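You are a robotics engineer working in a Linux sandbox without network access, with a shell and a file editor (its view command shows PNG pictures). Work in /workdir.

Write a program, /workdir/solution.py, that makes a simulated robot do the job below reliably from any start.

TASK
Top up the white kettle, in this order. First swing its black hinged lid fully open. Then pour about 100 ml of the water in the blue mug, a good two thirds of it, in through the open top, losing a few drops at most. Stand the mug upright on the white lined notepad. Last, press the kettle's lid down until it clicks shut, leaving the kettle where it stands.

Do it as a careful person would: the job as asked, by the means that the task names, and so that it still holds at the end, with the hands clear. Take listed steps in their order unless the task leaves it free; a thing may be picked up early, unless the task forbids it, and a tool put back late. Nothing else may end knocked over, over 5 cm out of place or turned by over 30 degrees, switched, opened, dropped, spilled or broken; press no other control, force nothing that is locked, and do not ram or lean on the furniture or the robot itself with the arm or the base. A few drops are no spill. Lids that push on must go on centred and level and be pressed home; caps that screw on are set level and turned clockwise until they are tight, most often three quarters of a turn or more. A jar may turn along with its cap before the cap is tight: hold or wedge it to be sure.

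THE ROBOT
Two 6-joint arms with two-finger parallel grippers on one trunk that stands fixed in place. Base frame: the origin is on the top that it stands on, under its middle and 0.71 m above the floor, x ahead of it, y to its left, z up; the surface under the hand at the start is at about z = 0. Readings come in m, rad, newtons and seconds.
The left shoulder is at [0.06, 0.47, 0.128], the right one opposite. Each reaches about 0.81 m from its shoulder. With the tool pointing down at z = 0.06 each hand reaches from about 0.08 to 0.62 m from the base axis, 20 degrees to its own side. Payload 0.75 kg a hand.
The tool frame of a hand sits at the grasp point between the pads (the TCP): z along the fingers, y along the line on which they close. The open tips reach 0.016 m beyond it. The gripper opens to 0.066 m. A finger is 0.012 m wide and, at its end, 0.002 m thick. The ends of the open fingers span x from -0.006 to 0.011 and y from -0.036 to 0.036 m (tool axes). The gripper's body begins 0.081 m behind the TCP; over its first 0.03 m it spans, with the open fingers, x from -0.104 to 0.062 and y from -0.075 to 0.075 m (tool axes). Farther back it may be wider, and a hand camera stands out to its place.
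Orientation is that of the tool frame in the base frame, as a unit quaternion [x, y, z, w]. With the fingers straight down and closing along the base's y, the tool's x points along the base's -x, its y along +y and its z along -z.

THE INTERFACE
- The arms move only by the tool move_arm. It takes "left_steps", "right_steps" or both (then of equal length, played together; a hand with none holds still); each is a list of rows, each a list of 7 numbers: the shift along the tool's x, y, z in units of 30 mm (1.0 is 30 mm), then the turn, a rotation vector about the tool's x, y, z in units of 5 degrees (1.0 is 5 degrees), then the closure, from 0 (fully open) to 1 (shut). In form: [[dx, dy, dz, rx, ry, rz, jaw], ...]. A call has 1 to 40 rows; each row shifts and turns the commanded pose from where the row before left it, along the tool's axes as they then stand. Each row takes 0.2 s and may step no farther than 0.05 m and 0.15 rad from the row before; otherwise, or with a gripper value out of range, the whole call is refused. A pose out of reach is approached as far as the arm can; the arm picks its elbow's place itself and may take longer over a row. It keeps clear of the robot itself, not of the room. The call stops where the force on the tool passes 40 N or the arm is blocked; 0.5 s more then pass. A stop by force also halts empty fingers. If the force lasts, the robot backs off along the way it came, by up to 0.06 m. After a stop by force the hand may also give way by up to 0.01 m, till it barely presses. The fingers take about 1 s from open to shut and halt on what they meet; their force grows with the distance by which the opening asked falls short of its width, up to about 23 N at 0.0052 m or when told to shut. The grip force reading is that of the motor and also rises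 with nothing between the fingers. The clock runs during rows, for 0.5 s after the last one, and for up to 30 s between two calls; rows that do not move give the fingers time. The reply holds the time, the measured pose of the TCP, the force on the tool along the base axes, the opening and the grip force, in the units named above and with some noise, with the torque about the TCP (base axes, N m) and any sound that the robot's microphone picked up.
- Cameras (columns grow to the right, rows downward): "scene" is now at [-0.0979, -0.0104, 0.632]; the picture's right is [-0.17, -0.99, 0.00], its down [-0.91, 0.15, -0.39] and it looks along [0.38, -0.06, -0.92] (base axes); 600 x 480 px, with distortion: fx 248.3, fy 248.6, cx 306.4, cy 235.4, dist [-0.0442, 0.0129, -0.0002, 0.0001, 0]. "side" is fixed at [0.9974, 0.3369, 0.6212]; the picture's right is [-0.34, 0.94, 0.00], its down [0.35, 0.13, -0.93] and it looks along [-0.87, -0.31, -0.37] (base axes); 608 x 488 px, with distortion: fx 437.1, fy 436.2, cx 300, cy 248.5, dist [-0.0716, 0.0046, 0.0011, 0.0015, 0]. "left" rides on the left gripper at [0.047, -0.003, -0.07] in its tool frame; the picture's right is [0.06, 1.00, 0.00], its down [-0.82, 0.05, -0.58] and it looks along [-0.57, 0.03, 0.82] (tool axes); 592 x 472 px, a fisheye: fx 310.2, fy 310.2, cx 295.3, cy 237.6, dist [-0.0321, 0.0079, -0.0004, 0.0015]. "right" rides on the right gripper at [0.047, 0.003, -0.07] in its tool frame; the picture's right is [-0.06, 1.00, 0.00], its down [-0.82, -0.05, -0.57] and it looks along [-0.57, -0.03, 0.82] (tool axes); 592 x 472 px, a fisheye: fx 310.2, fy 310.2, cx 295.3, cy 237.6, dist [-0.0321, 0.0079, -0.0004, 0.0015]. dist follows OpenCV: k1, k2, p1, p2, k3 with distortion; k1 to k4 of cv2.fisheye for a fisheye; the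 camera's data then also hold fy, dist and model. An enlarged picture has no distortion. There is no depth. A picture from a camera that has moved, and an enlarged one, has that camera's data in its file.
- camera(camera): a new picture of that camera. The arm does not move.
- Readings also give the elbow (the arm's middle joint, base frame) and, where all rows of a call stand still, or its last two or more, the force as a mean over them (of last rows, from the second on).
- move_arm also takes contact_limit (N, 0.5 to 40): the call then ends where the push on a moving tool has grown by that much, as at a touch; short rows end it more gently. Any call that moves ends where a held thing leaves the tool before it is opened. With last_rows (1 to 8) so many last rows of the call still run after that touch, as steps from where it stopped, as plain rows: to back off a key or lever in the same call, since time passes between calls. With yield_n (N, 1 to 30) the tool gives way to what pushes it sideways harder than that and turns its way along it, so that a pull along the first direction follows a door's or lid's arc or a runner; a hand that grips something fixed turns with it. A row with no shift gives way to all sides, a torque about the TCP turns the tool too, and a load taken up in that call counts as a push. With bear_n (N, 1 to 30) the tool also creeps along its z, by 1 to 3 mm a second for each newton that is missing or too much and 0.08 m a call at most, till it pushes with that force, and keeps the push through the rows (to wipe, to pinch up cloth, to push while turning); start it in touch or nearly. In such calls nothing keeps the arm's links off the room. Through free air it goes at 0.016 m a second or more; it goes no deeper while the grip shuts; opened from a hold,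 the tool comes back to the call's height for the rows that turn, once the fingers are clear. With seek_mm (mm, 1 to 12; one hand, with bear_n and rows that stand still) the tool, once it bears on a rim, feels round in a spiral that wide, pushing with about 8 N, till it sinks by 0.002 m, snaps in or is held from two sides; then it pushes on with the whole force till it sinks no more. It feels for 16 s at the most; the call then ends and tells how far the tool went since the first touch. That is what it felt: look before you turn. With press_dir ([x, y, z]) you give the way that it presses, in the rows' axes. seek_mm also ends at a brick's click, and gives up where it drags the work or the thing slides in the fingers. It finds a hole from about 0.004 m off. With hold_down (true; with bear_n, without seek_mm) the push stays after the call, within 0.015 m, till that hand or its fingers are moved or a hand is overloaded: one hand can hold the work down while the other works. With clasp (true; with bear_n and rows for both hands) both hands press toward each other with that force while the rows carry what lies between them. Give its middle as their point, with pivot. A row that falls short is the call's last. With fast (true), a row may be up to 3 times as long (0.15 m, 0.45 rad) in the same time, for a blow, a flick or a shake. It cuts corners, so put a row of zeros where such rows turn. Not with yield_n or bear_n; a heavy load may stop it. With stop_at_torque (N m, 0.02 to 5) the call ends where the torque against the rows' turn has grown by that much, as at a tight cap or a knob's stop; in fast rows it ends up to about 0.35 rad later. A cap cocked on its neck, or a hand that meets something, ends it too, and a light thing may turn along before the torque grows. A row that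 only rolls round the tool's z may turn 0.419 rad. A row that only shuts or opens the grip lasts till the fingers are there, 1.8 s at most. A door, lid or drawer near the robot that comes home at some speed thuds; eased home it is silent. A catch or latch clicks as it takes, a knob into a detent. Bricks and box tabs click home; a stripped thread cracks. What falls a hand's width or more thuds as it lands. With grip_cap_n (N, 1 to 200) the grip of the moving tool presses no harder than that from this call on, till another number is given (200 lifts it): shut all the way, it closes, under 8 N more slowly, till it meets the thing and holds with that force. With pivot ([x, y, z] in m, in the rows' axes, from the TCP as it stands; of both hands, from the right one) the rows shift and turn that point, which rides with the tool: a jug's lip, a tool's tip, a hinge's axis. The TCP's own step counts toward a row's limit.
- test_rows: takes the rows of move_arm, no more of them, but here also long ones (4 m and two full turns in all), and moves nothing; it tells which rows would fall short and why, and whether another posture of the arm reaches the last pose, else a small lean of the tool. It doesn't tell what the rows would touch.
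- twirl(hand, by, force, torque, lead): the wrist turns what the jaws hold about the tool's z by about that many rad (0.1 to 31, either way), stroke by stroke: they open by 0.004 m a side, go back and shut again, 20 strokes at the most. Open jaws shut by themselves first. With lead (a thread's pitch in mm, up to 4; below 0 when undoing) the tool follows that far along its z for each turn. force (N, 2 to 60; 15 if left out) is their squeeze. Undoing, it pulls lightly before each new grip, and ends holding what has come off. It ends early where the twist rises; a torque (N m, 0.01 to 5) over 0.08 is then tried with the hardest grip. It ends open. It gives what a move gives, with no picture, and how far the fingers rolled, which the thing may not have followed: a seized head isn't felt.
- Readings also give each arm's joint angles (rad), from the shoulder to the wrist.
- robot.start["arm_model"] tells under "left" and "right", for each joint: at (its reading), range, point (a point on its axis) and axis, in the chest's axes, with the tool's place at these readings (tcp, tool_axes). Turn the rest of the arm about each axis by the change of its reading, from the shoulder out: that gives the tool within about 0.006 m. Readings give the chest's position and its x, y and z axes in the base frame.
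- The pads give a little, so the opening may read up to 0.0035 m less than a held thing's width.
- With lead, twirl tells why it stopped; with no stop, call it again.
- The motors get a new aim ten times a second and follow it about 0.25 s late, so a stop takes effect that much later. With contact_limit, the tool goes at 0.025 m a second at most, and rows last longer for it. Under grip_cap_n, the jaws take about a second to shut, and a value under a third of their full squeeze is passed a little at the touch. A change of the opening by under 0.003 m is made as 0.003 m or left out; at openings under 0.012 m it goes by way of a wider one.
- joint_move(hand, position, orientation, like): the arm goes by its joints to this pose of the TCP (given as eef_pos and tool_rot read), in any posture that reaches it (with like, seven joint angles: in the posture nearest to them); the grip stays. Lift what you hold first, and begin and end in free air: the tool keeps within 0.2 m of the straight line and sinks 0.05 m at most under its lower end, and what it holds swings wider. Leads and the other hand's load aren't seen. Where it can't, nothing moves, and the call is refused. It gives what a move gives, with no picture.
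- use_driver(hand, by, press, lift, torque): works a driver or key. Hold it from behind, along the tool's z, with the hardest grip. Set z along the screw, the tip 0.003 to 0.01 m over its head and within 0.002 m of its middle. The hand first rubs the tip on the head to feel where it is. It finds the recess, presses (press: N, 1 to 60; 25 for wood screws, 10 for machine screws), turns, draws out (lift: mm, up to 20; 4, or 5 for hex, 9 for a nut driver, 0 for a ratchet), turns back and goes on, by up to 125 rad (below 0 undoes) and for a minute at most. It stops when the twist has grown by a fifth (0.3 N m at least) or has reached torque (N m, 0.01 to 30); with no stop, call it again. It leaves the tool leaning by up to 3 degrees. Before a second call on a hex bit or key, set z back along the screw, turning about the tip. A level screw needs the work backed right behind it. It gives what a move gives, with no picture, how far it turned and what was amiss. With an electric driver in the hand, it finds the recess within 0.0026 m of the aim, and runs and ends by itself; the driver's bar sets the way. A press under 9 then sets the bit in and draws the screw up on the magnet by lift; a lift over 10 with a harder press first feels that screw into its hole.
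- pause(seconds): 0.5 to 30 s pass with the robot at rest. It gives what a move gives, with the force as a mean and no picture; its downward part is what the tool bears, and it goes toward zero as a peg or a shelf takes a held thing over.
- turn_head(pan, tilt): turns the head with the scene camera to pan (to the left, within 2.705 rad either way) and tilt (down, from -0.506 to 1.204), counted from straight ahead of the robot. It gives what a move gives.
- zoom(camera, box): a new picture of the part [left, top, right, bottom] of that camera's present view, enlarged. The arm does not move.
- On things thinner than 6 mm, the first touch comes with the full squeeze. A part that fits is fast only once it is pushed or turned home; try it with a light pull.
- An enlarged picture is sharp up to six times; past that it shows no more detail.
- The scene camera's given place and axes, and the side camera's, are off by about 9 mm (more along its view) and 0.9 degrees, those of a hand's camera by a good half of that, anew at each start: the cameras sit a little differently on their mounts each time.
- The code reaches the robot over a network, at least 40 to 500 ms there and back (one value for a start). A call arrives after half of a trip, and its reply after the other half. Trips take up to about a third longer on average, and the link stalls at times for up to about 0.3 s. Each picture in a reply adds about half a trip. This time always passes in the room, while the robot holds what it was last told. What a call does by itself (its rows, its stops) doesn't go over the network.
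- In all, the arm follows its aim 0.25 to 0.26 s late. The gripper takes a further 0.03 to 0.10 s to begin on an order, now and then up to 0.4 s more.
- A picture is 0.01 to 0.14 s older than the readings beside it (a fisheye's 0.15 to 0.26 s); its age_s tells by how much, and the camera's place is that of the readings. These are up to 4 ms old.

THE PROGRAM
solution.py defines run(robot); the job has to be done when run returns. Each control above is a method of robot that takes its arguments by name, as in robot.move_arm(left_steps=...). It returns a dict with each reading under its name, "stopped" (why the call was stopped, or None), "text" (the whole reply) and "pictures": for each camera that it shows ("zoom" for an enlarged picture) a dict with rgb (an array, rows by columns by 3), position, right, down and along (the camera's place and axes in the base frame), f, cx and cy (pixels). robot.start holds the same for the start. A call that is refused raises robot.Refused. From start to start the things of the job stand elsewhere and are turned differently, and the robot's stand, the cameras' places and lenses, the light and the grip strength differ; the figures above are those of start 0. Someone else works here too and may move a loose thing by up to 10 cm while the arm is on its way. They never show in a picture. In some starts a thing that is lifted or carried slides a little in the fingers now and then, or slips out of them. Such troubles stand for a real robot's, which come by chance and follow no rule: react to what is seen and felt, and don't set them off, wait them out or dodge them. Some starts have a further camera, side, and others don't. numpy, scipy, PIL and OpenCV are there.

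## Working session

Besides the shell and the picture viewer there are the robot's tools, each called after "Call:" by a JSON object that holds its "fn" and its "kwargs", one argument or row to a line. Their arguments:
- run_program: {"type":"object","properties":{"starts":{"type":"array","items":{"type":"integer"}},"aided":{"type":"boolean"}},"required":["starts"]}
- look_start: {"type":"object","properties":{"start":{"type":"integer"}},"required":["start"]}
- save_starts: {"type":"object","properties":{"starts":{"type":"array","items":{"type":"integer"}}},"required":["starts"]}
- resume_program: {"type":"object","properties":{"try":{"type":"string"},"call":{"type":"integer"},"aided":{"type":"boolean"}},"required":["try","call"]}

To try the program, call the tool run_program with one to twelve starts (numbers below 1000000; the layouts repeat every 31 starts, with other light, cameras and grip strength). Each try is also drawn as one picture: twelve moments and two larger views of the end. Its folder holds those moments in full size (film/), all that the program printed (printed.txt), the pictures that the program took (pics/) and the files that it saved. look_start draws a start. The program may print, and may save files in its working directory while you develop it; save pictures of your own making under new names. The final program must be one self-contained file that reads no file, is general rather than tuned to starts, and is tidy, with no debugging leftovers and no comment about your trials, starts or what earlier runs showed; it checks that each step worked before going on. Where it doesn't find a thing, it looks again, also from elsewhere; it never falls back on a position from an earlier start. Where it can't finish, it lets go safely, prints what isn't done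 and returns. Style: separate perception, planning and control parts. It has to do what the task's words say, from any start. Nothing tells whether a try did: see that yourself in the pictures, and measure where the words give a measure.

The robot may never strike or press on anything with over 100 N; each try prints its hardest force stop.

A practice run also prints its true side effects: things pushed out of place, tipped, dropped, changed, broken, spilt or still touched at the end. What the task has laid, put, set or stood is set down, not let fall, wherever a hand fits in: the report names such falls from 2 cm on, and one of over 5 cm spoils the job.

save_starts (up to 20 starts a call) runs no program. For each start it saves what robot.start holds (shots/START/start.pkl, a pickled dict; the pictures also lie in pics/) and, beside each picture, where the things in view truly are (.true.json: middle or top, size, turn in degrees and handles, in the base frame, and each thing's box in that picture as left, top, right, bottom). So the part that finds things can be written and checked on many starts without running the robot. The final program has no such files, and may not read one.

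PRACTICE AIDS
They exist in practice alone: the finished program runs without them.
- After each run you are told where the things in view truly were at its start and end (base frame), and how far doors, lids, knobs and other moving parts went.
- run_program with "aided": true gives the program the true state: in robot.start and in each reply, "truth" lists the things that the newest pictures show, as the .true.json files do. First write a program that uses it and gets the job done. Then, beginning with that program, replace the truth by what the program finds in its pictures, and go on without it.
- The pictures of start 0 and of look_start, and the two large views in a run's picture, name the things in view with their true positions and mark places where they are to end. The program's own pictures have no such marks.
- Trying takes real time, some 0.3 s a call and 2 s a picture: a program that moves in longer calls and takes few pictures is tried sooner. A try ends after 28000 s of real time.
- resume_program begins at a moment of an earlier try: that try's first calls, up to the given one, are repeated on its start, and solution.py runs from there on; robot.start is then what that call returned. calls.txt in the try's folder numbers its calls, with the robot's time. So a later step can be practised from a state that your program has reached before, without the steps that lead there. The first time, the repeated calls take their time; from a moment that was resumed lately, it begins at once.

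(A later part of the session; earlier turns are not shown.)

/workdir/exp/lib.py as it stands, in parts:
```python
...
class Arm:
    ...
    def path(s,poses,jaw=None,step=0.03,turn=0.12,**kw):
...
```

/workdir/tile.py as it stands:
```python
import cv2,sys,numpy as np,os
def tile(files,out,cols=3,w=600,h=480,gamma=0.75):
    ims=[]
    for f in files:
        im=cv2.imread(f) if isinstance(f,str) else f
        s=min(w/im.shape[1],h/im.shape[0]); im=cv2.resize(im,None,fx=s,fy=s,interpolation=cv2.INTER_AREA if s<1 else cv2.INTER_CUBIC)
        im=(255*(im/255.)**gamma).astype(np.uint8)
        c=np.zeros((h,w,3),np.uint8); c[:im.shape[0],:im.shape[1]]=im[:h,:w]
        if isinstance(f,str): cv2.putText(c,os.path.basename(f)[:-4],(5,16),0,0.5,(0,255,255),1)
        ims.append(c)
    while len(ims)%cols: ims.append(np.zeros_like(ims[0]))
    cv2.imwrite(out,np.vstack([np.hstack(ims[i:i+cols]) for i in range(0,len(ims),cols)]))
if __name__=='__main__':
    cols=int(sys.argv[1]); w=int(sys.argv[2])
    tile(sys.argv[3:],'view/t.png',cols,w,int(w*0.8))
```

Call:
{"fn": "run_program", "kwargs": {
  "starts": [18],
  "aided": true
}}

```text
start 18: the program ran to its end; ended at 47 s after 41 calls; force stops 0; side effects: mug tipped; spilled 139 ml or g; something was spilt; picture: runs/008_start18/film.png
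truly, at the start (base frame, m): kettle lid middle [0.294, -0.059, 0.199], turned to -0.0 degrees (shut 0.0, open 82.0); mug middle [0.101, -0.148, 0.048], turned -124.0 degrees; kettle middle [0.294, -0.031, 0.098], turned 89.0 degrees; scribble pad middle [0.367, -0.27, 0.005], turned 169.0 degrees; thick black marker middle [0.332, 0.503, 0.008], turned -97.0 degrees; long double marker cap middle [0.302, 0.483, 0.006], turned 81.0 degrees; broad pen nib middle [0.276, 0.466, 0.004], turned to 0.0 degrees (shut 0.0, open 2.0); grey twin-tip pen middle [0.337, 0.456, 0.004], turned -100.0 degrees; peach gel pen middle [0.346, 0.465, 0.005], turned -99.0 degrees; black sign pen middle [0.357, 0.439, 0.005], turned -99.0 degrees; black double marker middle [0.367, 0.472, 0.005], turned -99.0 degrees; black brush pen middle [0.373, 0.484, 0.005], turned -98.0 degrees; olive gel pen middle [0.333, 0.529, 0.004], turned -94.0 degrees; wooden pen tray middle [0.285, -0.55, 0.012], turned 0.0 degrees; frosted gel pen middle [0.3, 0.381, 0.004], turned -97.0 degrees; grey rollerball pen middle [0.334, 0.565, 0.005], turned -92.0 degrees
truly, at the end (base frame, m): kettle lid middle [0.294, -0.009, 0.256], turned to 82.0 degrees (shut 0.0, open 82.0); mug middle [0.132, -0.165, 0.056], turned 163.0 degrees; kettle middle [0.294, -0.03, 0.098], turned 89.0 degrees; scribble pad middle [0.367, -0.27, 0.005], turned 169.0 degrees; right table drawer middle [0.092, -0.24, -0.098], slid to 0.0 (shut 0.0, open 0.28); thick black marker middle [0.332, 0.503, 0.008], turned -97.0 degrees; long double marker cap middle [0.302, 0.483, 0.006], turned 81.0 degrees; broad pen nib middle [0.276, 0.466, 0.004], turned to 0.0 degrees (shut 0.0, open 2.0); grey twin-tip pen middle [0.337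, 0.456, 0.004], turned -100.0 degrees; peach gel pen middle [0.346, 0.465, 0.005], turned -99.0 degrees; black sign pen middle [0.357, 0.439, 0.005], turned -99.0 degrees; black double marker middle [0.367, 0.472, 0.005], turned -99.0 degrees; black brush pen middle [0.373, 0.484, 0.005], turned -98.0 degrees; olive gel pen middle [0.333, 0.529, 0.004], turned -94.0 degrees; frosted gel pen middle [0.3, 0.381, 0.004], turned -97.0 degrees; grey rollerball pen middle [0.334, 0.565, 0.005], turned -92.0 degrees
truly, parts that move: kettle lid turns from 0 (shut) to 82 (open) degrees: -0 at the start, -0 to 82 on the way, 82 at the end; broad pen nib turns from 0 (shut) to 2 (open) degrees: 0 at the start, 0 to 0 on the way, 0 at the end; kettle switch turns from 0 (shut) to 14 (open) degrees: -0 at the start, -0 to -0 on the way, 0 at the end; right table drawer slides from 0 (shut) to 280 (open) mm: 0 at the start, 0 to 0 on the way, 0 at the end
grip 11.2 [ 0.2946 -0.0697  0.2223] err [  1.    0.5 -13.7] [1.4 0.4 0.2] F [3.8, -5.8, 4.5] gap 0.0235 9.9 None []
[ 0.101 -0.148  0.   ] {'name': 'mug', 'centre': [0.101, -0.148, 0.048], 'size': [0.116, 0.078, 0.095], 'yaw': -124.0, 'tilt': 0, 'foot_top_z': [0.0, 0.095], 'handles': [[0.071, -0.192, 0.056]]}
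[ 2.01375323 -0.30706481  2.7044221  -1.23253479  0.70110416 -1.12836796] [ 2.25541569 -0.52640012  2.67431758 -0.95284678  0.98023601 -1.30923988]
at 34.8 [ 0.0681 -0.2013  0.068 ] err [ 1.9 -3.9 -5.2] [-0.7 -0.7  0. ] F [-0.8, -2.4, -3.9] gap 0.0459 0.1 None []
grip 36.6 [ 0.0672 -0.2018  0.0674] err [ 1.  -4.4 -5.8] [-1.1 -0.5  0. ] F [-2.0, -1.1, -0.8] gap 0.0139 33.4 None []
     mug {'centre': [0.104, -0.151, 0.048], 'yaw': -115.0, 'tilt': 0, 'handles': [[0.081, -0.2, 0.056]]} {}
lift 39.0 [ 0.0674 -0.2025  0.1216] err [  1.2  -5.1 -11.6] [-1.8 -0.3  0.2] F [-0.5, 2.5, -12.1] gap 0.0139 33.1 None []
     mug {'centre': [0.09, -0.168, 0.068], 'yaw': -113.0, 'tilt': 42, 'handles': [[0.077, -0.201, 0.109]]} {}
STOP 43.0 [ 0.0688 -0.2007  0.1296] err [ 2.6 -3.3 -3.6] [-0.4  0.3 -0.2] F [-0.7, 1.0, -2.0] gap 0.0 23.1 stopped in row 13 (right hand): the held thing left the tool; the commanded pose is now the measured one ['stopped in row 13 (right hand): the held thing left the tool; the commanded pose is now the measured one']
tilt 43.0 [ 0.0688 -0.2007  0.1296] err [0. 0. 0.] [0. 0. 0.] F [-0.7, 1.0, -2.0] gap 0.0 23.1 stopped in row 13 (right hand): the held thing left the tool; the commanded pose is now the measured one ['stopped in row 13 (right hand): the held thing left the tool; the commanded pose is now the measured one']
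     mug {'centre': [0.132, -0.165, 0.056], 'yaw': 163.0, 'tilt': 89, 'handles': [[0.124, -0.154, 0.108]]} {}
tilt 46.6 [ 0.0684 -0.1993  0.1281] err [-0.4  1.4 -1.5] [-0.2 -0.6  0.2] F [-6.6, 8.5, 0.2] gap 0.0 23.1 None []
     mug {'centre': [0.132, -0.165, 0.056], 'yaw': 163.0, 'tilt': 89, 'handles': [[0.124, -0.154, 0.108]]} {}
```

```bash
cd /workdir; cat runs/008_start18/calls.txt | head -20 | tr '\n' ';';  python3 tile.py 4 400 $(ls runs/008_start18/pics/*.png | grep -v 000_ | sed -n '2,12p')
```

```text
1 1.9 s joint_move;2 2.9 s move_arm;3 3.7 s move_arm;4 4.6 s move_arm;5 5.4 s move_arm;6 6.6 s move_arm;7 7.4 s move_arm;8 8.2 s move_arm;9 9.1 s move_arm;10 11.2 s move_arm;11 18.4 s move_arm;12 20.7 s move_arm;13 21.9 s move_arm;14 24.1 s joint_move;15 27.4 s joint_move;16 28.4 s move_arm;17 29.2 s move_arm;18 30.0 s move_arm;19 30.8 s move_arm;20 30.9 s camera;
```

View /workdir/view/t.png

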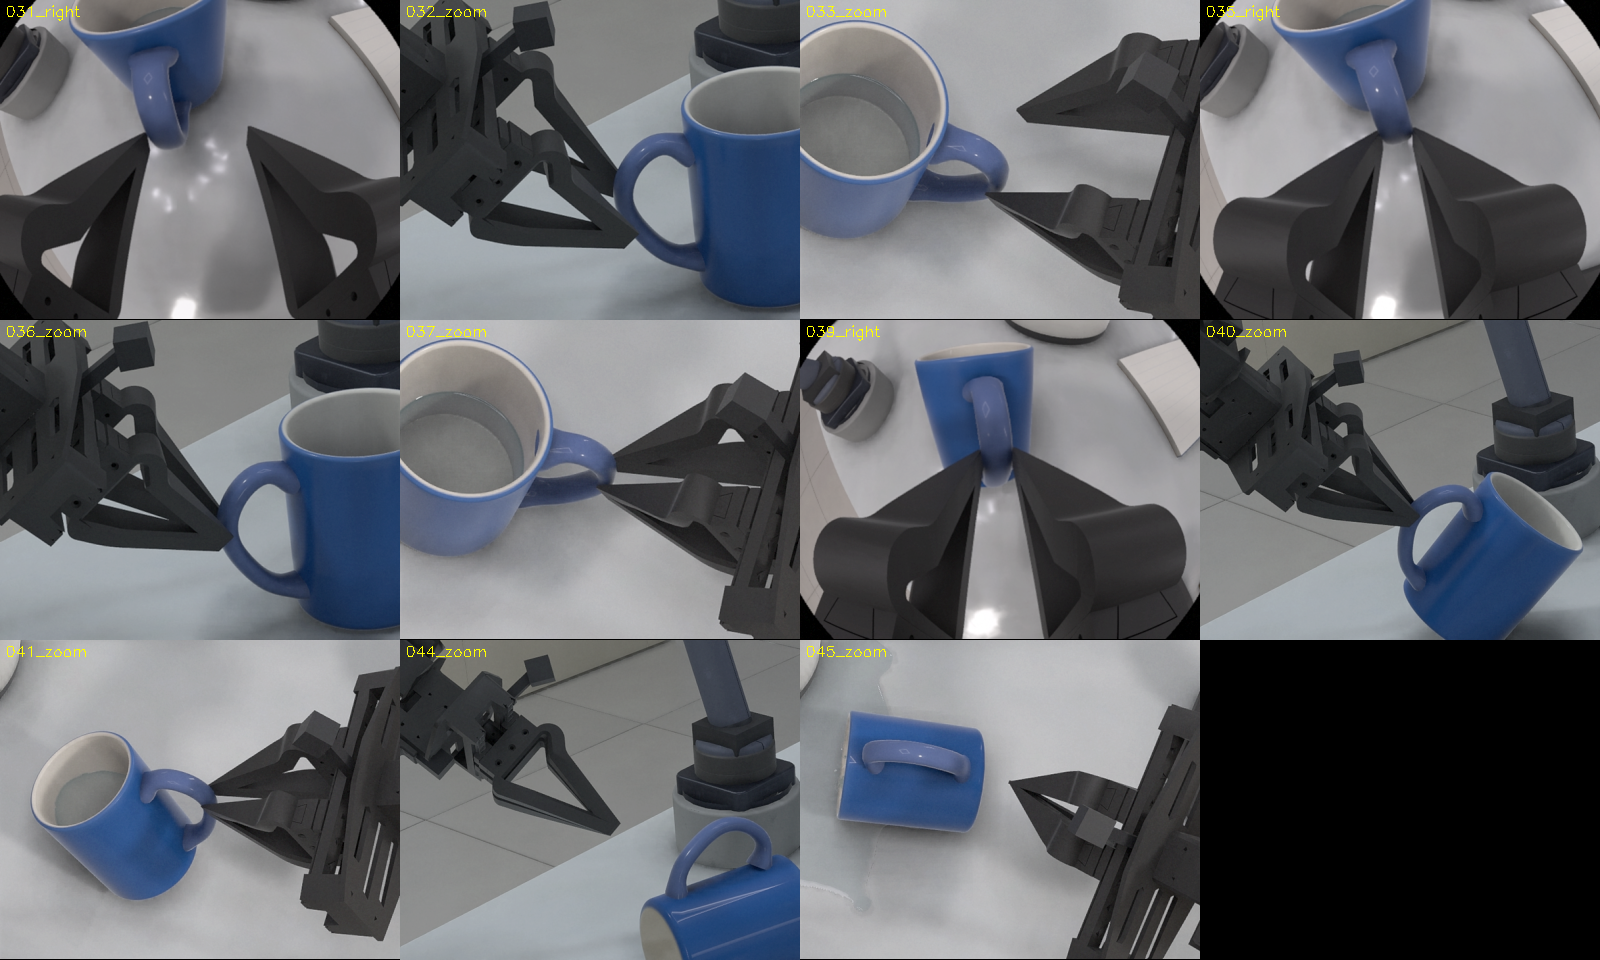

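```bash
cd /workdir; cat > exp/vis.py <<'E'
import numpy as np, cv2, pickle, json
from scipy.spatial.transform import Rotation as Rot
from scipy.optimize import least_squares
class V:
    def __init__(s,p):
        s.rgb=p['rgb']; s.pos=np.array(p['position'],float); R=np.stack([p['right'],p['down'],p['along']],1); s.R=Rot.from_matrix(R).as_matrix()
        s.f=np.array([p['f'],p.get('fy',p['f'])]); s.c=np.array([p['cx'],p['cy']]); s.k=p.get('dist'); s.model=p.get('model')
    def cam(s,C):
        if s.model=='fisheye':
            r=np.hypot(C[...,0],C[...,1])+1e-9; t=np.arctan2(r,C[...,2]); t2=t*t;k=s.k
            xy=C[...,:2]*(t*(1+t2*(k[0]+t2*(k[1]+t2*(k[2]+t2*k[3]))))/r)[...,None]
        else:
            xy=C[...,:2]/C[...,2:]
            if s.k is not None:
                k=s.k;x,y=xy[...,0],xy[...,1];r2=x*x+y*y;g=1+r2*(k[0]+r2*(k[1]+r2*k[4]))
                xy=np.stack([x*g+2*k[2]*x*y+k[3]*(r2+2*x*x),y*g+k[2]*(r2+2*y*y)+2*k[3]*x*y],-1)
        return xy*s.f+s.c
    def project(s,P): return s.cam((np.asarray(P,float)-s.pos)@s.R)
    def ray(s,uv):
        uv=np.asarray(uv,float).reshape(-1,1,2); K=np.array([[s.f[0],0,s.c[0]],[0,s.f[1],s.c[1]],[0,0,1]])
        if s.model=='fisheye': xy=cv2.fisheye.undistortPoints(uv,K,np.array(s.k,float))
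        else: xy=cv2.undistortPoints(uv,K,None if s.k is None else np.array(s.k,float))
        d=np.c_[xy[:,0],np.ones(len(xy))]@s.R.T; return d/np.linalg.norm(d,axis=1,keepdims=True)
    def plane(s,uv,p0,n):
        d=s.ray(uv); return s.pos+d*(((np.array(p0)-s.pos)@n)/(d@n))[:,None]
def load(path):
    p=json.load(open(path[:-4]+'.json')); p['rgb']=cv2.imread(path)[...,::-1].copy(); return V(p)
def draw(v,curves,scale=1,gamma=0.7):
    im=(255*(v.rgb[...,::-1]/255.)**gamma).astype(np.uint8); im=cv2.resize(im,None,fx=scale,fy=scale,interpolation=cv2.INTER_CUBIC)
    for i,P in enumerate(curves):
        uv=v.project(P) if np.shape(P)[-1]==3 else P
        for u in (np.reshape(uv,(-1,2))+0.5)*scale-0.5:
            if np.all(np.abs(u)<5000): cv2.circle(im,(int(u[0]*16),int(u[1]*16)),12,[(0,255,255),(0,0,255),(0,255,0),(255,0,255),(255,255,0)][i%5],-1,cv2.LINE_AA,4)
    return im
def ring(c,r,z,n=60):
    a=np.linspace(0,2*np.pi,n,endpoint=False); return np.stack([c[0]+r*np.cos(a),c[1]+r*np.sin(a),np.full(n,z)],1)
E
cat > exp/g1.py <<'E'
exec(open('exp/vis.py').read())
# mug geometry: shift camera so that the rim matches, then overlay a grid in the handle's plane
import sys
ims=[]
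for f,c,yaw,rim in [('runs/003_start0/pics/004_zoom.png',(0.137,-0.245),-81,None),('runs/008_start18/pics/032_zoom.png',(0.101,-0.148),-124,None),('runs/003_start0/pics/002_zoom.png',(0.137,-0.245),-81,None)]:
    v=load(f); I=v.rgb.astype(np.float32); blue=cv2.GaussianBlur((I[...,2]-I[...,0])/(I[...,2]+I[...,0]+10),(0,0),1.0)
    a=np.linspace(0,2*np.pi,90,endpoint=False); e=np.stack([np.cos(a),np.sin(a),0*a],1)
    def S(uv): return cv2.remap(blue,uv[...,0].astype(np.float32),uv[...,1].astype(np.float32),cv2.INTER_LINEAR)
    dv=np.array([*c,0])-v.pos; dv[2]=0; dv/=np.linalg.norm(dv); sd=np.array([-dv[1],dv[0],0]); zz=np.linspace(0.012,0.085,25)[:,None]*np.array([0,0,1])
    near=e[e@dv<-0.2]
    def score(X,d):
        o=np.array([*c,0])+X[:,None,:3]; r=X[:,None,3:4]
        s=(S(v.project(o+near*(r+d)+[0,0,0.095-d]))-S(v.project(o+near*(r-d)+[0,0,0.095]))).sum(1)
        s+=(S(v.project(o+e*(r+min(d,.0006))+[0,0,0.095]))-S(v.project(o+e*(r-d)+[0,0,0.095]))).sum(1)
        for g in(1,-1): s+=(S(v.project(o+zz+g*sd*(0.039-d)))-S(v.project(o+zz+g*sd*(0.039+d)))).sum(1)*2
        return s
    x=np.array([0,0,0,0.0365]); rng=np.random.default_rng(0)
    for d,sg in [(0.006,0.012),(0.004,0.006),(0.002,0.003),(0.001,0.002),(0.0005,0.001),(0.0004,0.0005),(0.0004,0.0003)]:
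        for it in range(4):
            X=x+rng.normal(size=(800,4))*[sg,sg,sg,min(sg,0.0004)]; X[:400,:3]=x[:3]+(X[:400,:3]-x[:3])*0.2+rng.normal(size=(400,1))*sg*3*v.R[:,2]; X[0]=x; x=X[np.argmax(score(X,d))]
    print(np.round(x,4)); v.pos=v.pos-x[:3]
    h=np.array([np.cos(np.radians(yaw)),np.sin(np.radians(yaw)),0])
    G=np.array([np.array([*c,z])+h*r for r in np.arange(0.04,0.081,0.01) for z in np.arange(0,0.101,0.01)])
    ims.append(draw(v,[ring(c,x[3],0.095),ring(c,0.039,0.003),G,ring(c,0.035,0.043)],1.2)[:570,:720])
cv2.imwrite('view/t.png',np.hstack([cv2.resize(i,(720,570)) for i in ims]))
E
python3 exp/g1.py
```

```text
[-0.0083  0.0188 -0.0062  0.0383]
[-0.0453  0.0759 -0.0481  0.042 ]
[-0.0087 -0.      0.      0.0382]
```

View /workdir/view/t.png

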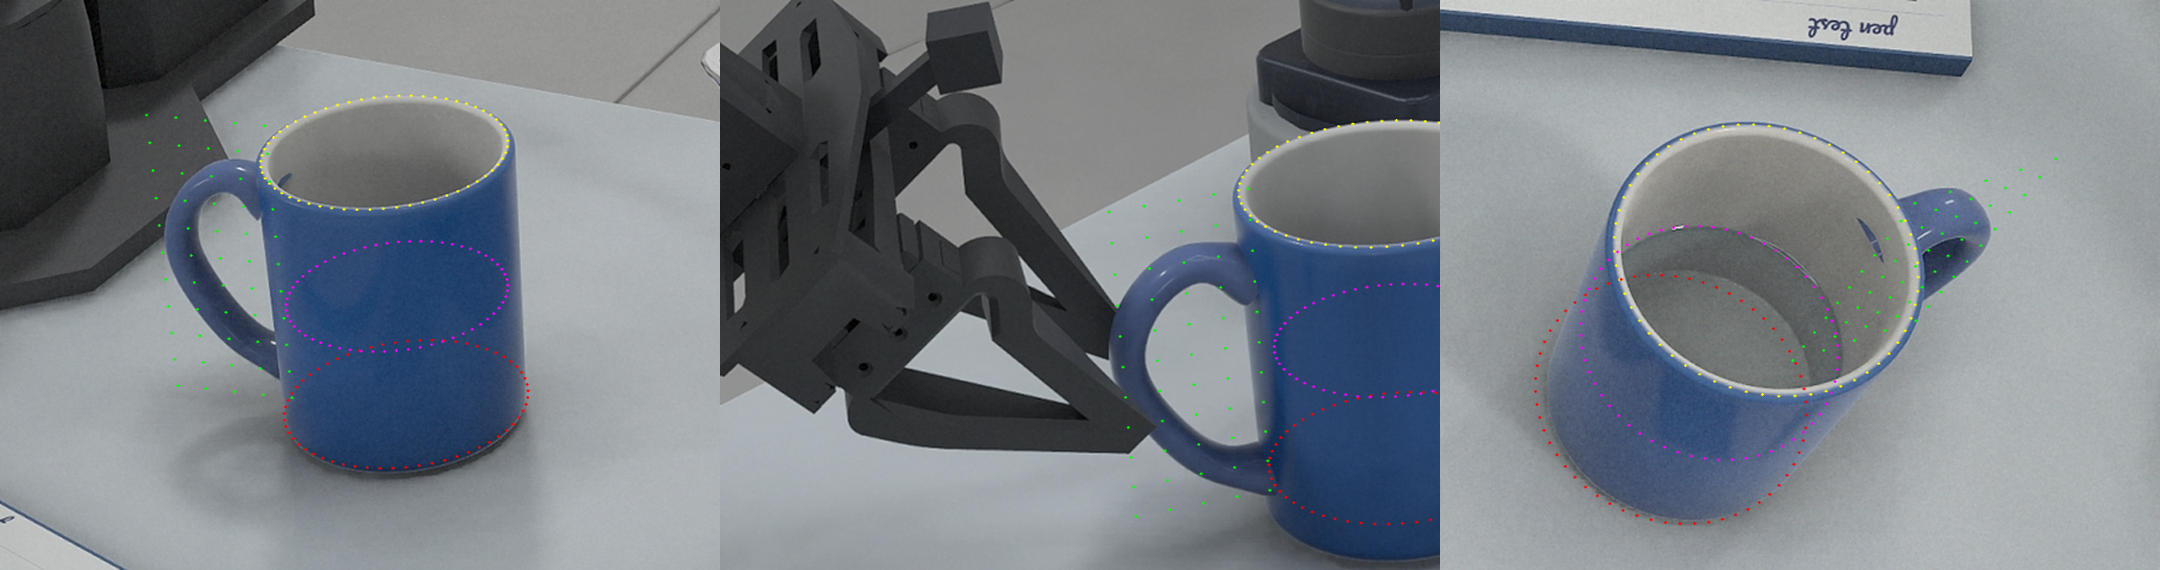

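```bash
cd /workdir; cat >> exp/vis.py <<'E'
def mug_axis(t):
    h=np.array([np.cos(np.radians(t['yaw'])),np.sin(np.radians(t['yaw'])),0]); c=np.array(t['centre'])-0.019*h; c[2]=0; return c,h
def true_cam(s,name,verbose=False):
    v=load(f'shots/{s}/pics/000_{name}.png'); T=json.load(open(f'shots/{s}/pics/000_{name}.true.json'))['things']
    H,W=v.rgb.shape[:2]; items=[]
    for t in T:
        if 'box' in t and t.get('tilt')==0 and t['name'] in('mug','kettle','scribble pad','wooden pen tray','phone stand'):
            R=Rot.from_euler('z',t['yaw'],degrees=True).as_matrix()
            C=np.array([[x,y,z] for x in(-1,1) for y in(-1,1) for z in(-1,1)])*np.array(t['size'])/2@R.T+t['centre']; items.append((C,np.array(t['box'],float)))
        elif 'box' in t and t.get('tilt')==90 and t['size'][0]<0.013:
            pass
    p0,R0=v.pos.copy(),v.R.copy()
    def res(x):
        v.pos=p0+x[:3]; v.R=Rot.from_rotvec(x[3:]).as_matrix()@R0; r=[]
        for C,b in items:
            u=v.project(C); ok=(b>0)&(b<[W-1,H-1,W-1,H-1]); r+=list((np.r_[u.min(0),u.max(0)]-b)*ok/0.4)
        return np.r_[r,x[:3]/0.009,x[3:]/0.012]
    o=least_squares(res,np.zeros(6)); r=res(o.x)
    if verbose: print(s,name,len(items),np.round(o.x[:3]*1000,1),np.round(np.degrees(o.x[3:]),2),'rms',np.round(np.std(r[:-6])*0.4,2),np.round(np.std(res(0*o.x)[:-6])*0.4,2))
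    return o.x
E
python3 -c "
exec(open('exp/vis.py').read())
for s in (0,1,2,18):
  for n in ('scene','side'): true_cam(s,n,True)
"
```

```text
0 scene 4 [ 25.5 -69.  118.3] [7.29 4.85 2.73] rms 3.55 8.77
0 side 4 [ 84.9 -78.4  38.7] [ 2.63  1.01 -4.54] rms 3.39 5.21
1 scene 3 [ 12.1 -21.8  65.8] [ 2.72  3.75 -1.14] rms 2.99 6.59
1 side 3 [-104.5   -1.    93.5] [ 0.48  2.62 -2.51] rms 11.69 15.04
2 scene 4 [ -44.5 -112.9  113.7] [7.59 2.14 5.3 ] rms 8.15 13.83
2 side 4 [73.7 -1.9 49.3] [ 2.83  1.81 -0.62] rms 4.91 6.87
18 scene 4 [  4.  -47.6  78.5] [5.08 2.25 1.39] rms 3.6 6.23
18 side 4 [ -9.4 -36.2  -3.4] [ 1.99 -0.13 -1.82] rms 8.7 9.62
```

```bash
cd /workdir; cat >> exp/vis.py <<'E'
def unitv(v): return v/(np.linalg.norm(v,axis=-1,keepdims=True)+1e-12)
def samp(img,uv):
    sh=uv.shape[:-1]; uv=uv.reshape(-1,sh[-1],2).astype(np.float32)
    return cv2.remap(img,uv[...,0],uv[...,1],cv2.INTER_LINEAR,borderMode=cv2.BORDER_REPLICATE).reshape(sh)
def tube(C,T,rho,D,eye):
    C=np.asarray(C,float);T=unitv(np.broadcast_to(T,C.shape)); w=eye-C; w=w-T*(w*T).sum(1,keepdims=True); d=np.linalg.norm(w,axis=1,keepdims=True); w/=d
    n=np.cross(T,w); n*=np.sign((n*D).sum(1,keepdims=True)); k=np.reshape(rho,(-1,1))/d
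    return C+np.reshape(rho,(-1,1))*(n*np.sqrt(1-k*k)+w*k),n,T
def circ(r,z,a):
    e=np.stack([np.cos(a),np.sin(a),0*a],1); return e*r+[0,0,z],np.stack([-e[:,1],e[:,0],0*a],1),e
def chans(v,s=0.8):
    I=cv2.GaussianBlur(v.rgb.astype(np.float32),(0,0),s)
    return {'blue':(I[...,2]-I[...,0])/(I[...,2]+I[...,0]+20),'dark':-I.mean(2)/100}
def gfit(views,model,x0,sig,ranges=(25,15,8,4,3,3),verbose=True):
    # model(x,i)-> list of (P,N,T,channel,sign)
    x=np.array(x0,float); CH=[chans(v) for v in views]
    for rg in ranges:
        obs=[]
        for i,v in enumerate(views):
            o=[]
            for P,N,T,ch,sg in model(x,i):
                u=v.project(P); t=unitv(v.project(P+T*1e-4)-u); n=np.c_[t[:,1],-t[:,0]]; n*=np.sign(((v.project(P+N*1e-4)-u)*n).sum(1))[:,None]
                s=np.arange(-rg,rg+.01,0.5); U=u[:,None]+s[None,:,None]*n[:,None]
                g=sg*(samp(CH[i][ch],U-n[:,None])-samp(CH[i][ch],U+n[:,None])); k=np.clip(np.argmax(g*(1-0.5*(s/rg)**2),1),1,len(s)-2); j=np.arange(len(P))
                a,b,c=g[j,k-1],g[j,k],g[j,k+1]; off=s[k]+np.clip(0.25*(a-c)/np.minimum(a-2*b+c,-1e-6),-.5,.5)
                H,W=v.rgb.shape[:2]; w=(b>0.025)&(u>3).all(1)&(u<[W-3,H-3]).all(1)
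                o.append((u+n*off[:,None],n,w))
            obs.append(o)
        def res(x):
            r=[((v.project(m[0])-o[0])*o[1]).sum(1)*o[2] for i,v in enumerate(views) for m,o in zip(model(x,i),obs[i])]
            return np.r_[np.concatenate(r),(x-x0)/sig]
        x=least_squares(res,x,loss='cauchy',f_scale=max(0.6,rg/5),x_scale=sig,max_nfev=15).x
    if verbose: r=res(x)[:-len(x)]; print('med res',np.median(np.abs(r[r!=0])).round(2),'n',(r!=0).sum(),len(r))
    return x
def place(parts,R,t): return [(P@R.T+t,N@R.T,T@R.T,c,s) for P,N,T,c,s in parts]
E
cat > exp/g1.py <<'E'
exec(open('exp/vis.py').read())
from scipy.interpolate import CubicSpline
D=[('runs/003_start0/pics/004_zoom.png',(0.137,-0.245),-81),('runs/003_start0/pics/002_zoom.png',(0.137,-0.245),-81),('runs/008_start18/pics/032_zoom.png',(0.101,-0.148),-124),('runs/008_start18/pics/033_zoom.png',(0.101,-0.148),-124),('runs/008_start18/pics/031_right.png',(0.101,-0.148),-124)]
views=[load(d[0]) for d in D]; ax=[mug_axis({'centre':[*d[1],0],'yaw':d[2]})[0] for d in D]
init=[(-0.011,0.0375,-0.006),(-0.012,0.019,0),(-0.012,-0.008,0),(-0.008,-0.015,0),(0,0,0)]
Zv=np.array([0,0,1.])
def mug(g,eye,e0,handle=True):
    rb,r0,rm,zb,ht=g[:5]; a0=np.arctan2(e0[1],e0[0]); out=[]
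    C,T,e=circ(rb,0.0949,np.linspace(0,2*np.pi,60,endpoint=False)); out.append((C,e,T,'blue',-1))
    C,T,e=circ(0.037,0.093,a0+np.pi+np.linspace(-1.2,1.2,25)); out.append((*tube(C,T,0.002,e,eye),'blue',1))
    z=np.linspace(0.015,0.085,20); rho=np.polyval(np.polyfit([0.005,0.05,0.093],[r0,rm,0.039],2),z); sd=np.cross(Zv,e0)
    for s in(1,-1): out.append((*tube(z[:,None]*Zv,Zv,rho,sd*s,eye),'blue',1))
    C,T,e=circ(r0-0.003,zb,a0+np.linspace(-1.1,1.1,25)); out.append((*tube(C,T,0.003,e-Zv,eye),'blue',1))
    if handle:
        cs=CubicSpline(np.arange(6),g[5:17].reshape(6,2)); s=np.linspace(0.3,4.6,30); C=cs(s); T=cs(s,1); C=np.c_[C[:,0],0*s,C[:,1]]; T=np.c_[T[:,0],0*s,T[:,1]]
        for sg in(1,-1): out.append((*tube(C,T,ht,sg*np.cross(T,e0-C),eye),'blue',1))
    return out
def model(x,i,handle=True):
    p=x[17+6*i:23+6*i]; R0=Rot.from_euler('z',D[i][2],degrees=True).as_matrix(); R=Rot.from_rotvec(p[3:]).as_matrix()@R0; t=ax[i]+p[:3]
    return place(mug(x[:17],(views[i].pos-t)@R,(views[i].pos-ax[i])@R0,handle),R,t)
g=[0.0372,0.036,0.0375,0.005,0.0055, 0.039,0.078,0.055,0.081,0.070,0.068,0.069,0.045,0.055,0.028,0.037,0.018]
x0=np.r_[g,np.zeros(6*len(D))]; sig=np.r_[[0.001]*5,[0.003]*12,[0.012,0.012,0.012,0.015,0.015,0.015]*len(D)]; sig[-3:]=0.08
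s1=sig.copy(); s1[:17]=1e-5
x=gfit(views,lambda x,i:model(x,i,False),x0,s1,ranges=(70,50,30,15,8))
x=gfit(views,model,x,sig,ranges=(15,10,6,4,3))
print(np.round(x[:17],4)); print(np.round(x[17:].reshape(-1,6)*[1e3,1e3,1e3,57.3,57.3,57.3],1))
ims=[cv2.resize(draw(v,[m[0] for m in model(x,i)]),(600,480)) for i,v in enumerate(views)]
cv2.imwrite('view/t.png',np.vstack([np.hstack(ims[:3]),np.hstack(ims[3:]+[0*ims[0]])]))
E
python3 exp/g1.py
```

```text
med res 0.47 n 528 750
med res 0.3 n 701 1050
[0.0374 0.037  0.0381 0.0059 0.005  0.0496 0.0784 0.0555 0.0803 0.0675
 0.0694 0.0701 0.0495 0.0561 0.0275 0.0365 0.0186]
[[ 20.2  16.2   9.   -0.2  -0.4  -0.1]
 [-11.  -16.1  11.1  -1.3   0.5   0.5]
 [ 19.6 -20.7   5.6   0.3  -0.5  -0.3]
 [-20.9  -0.1  28.8  -0.1   0.4  -0.5]
 [-11.6   8.    6.6   0.1  -4.   -7.1]]
```

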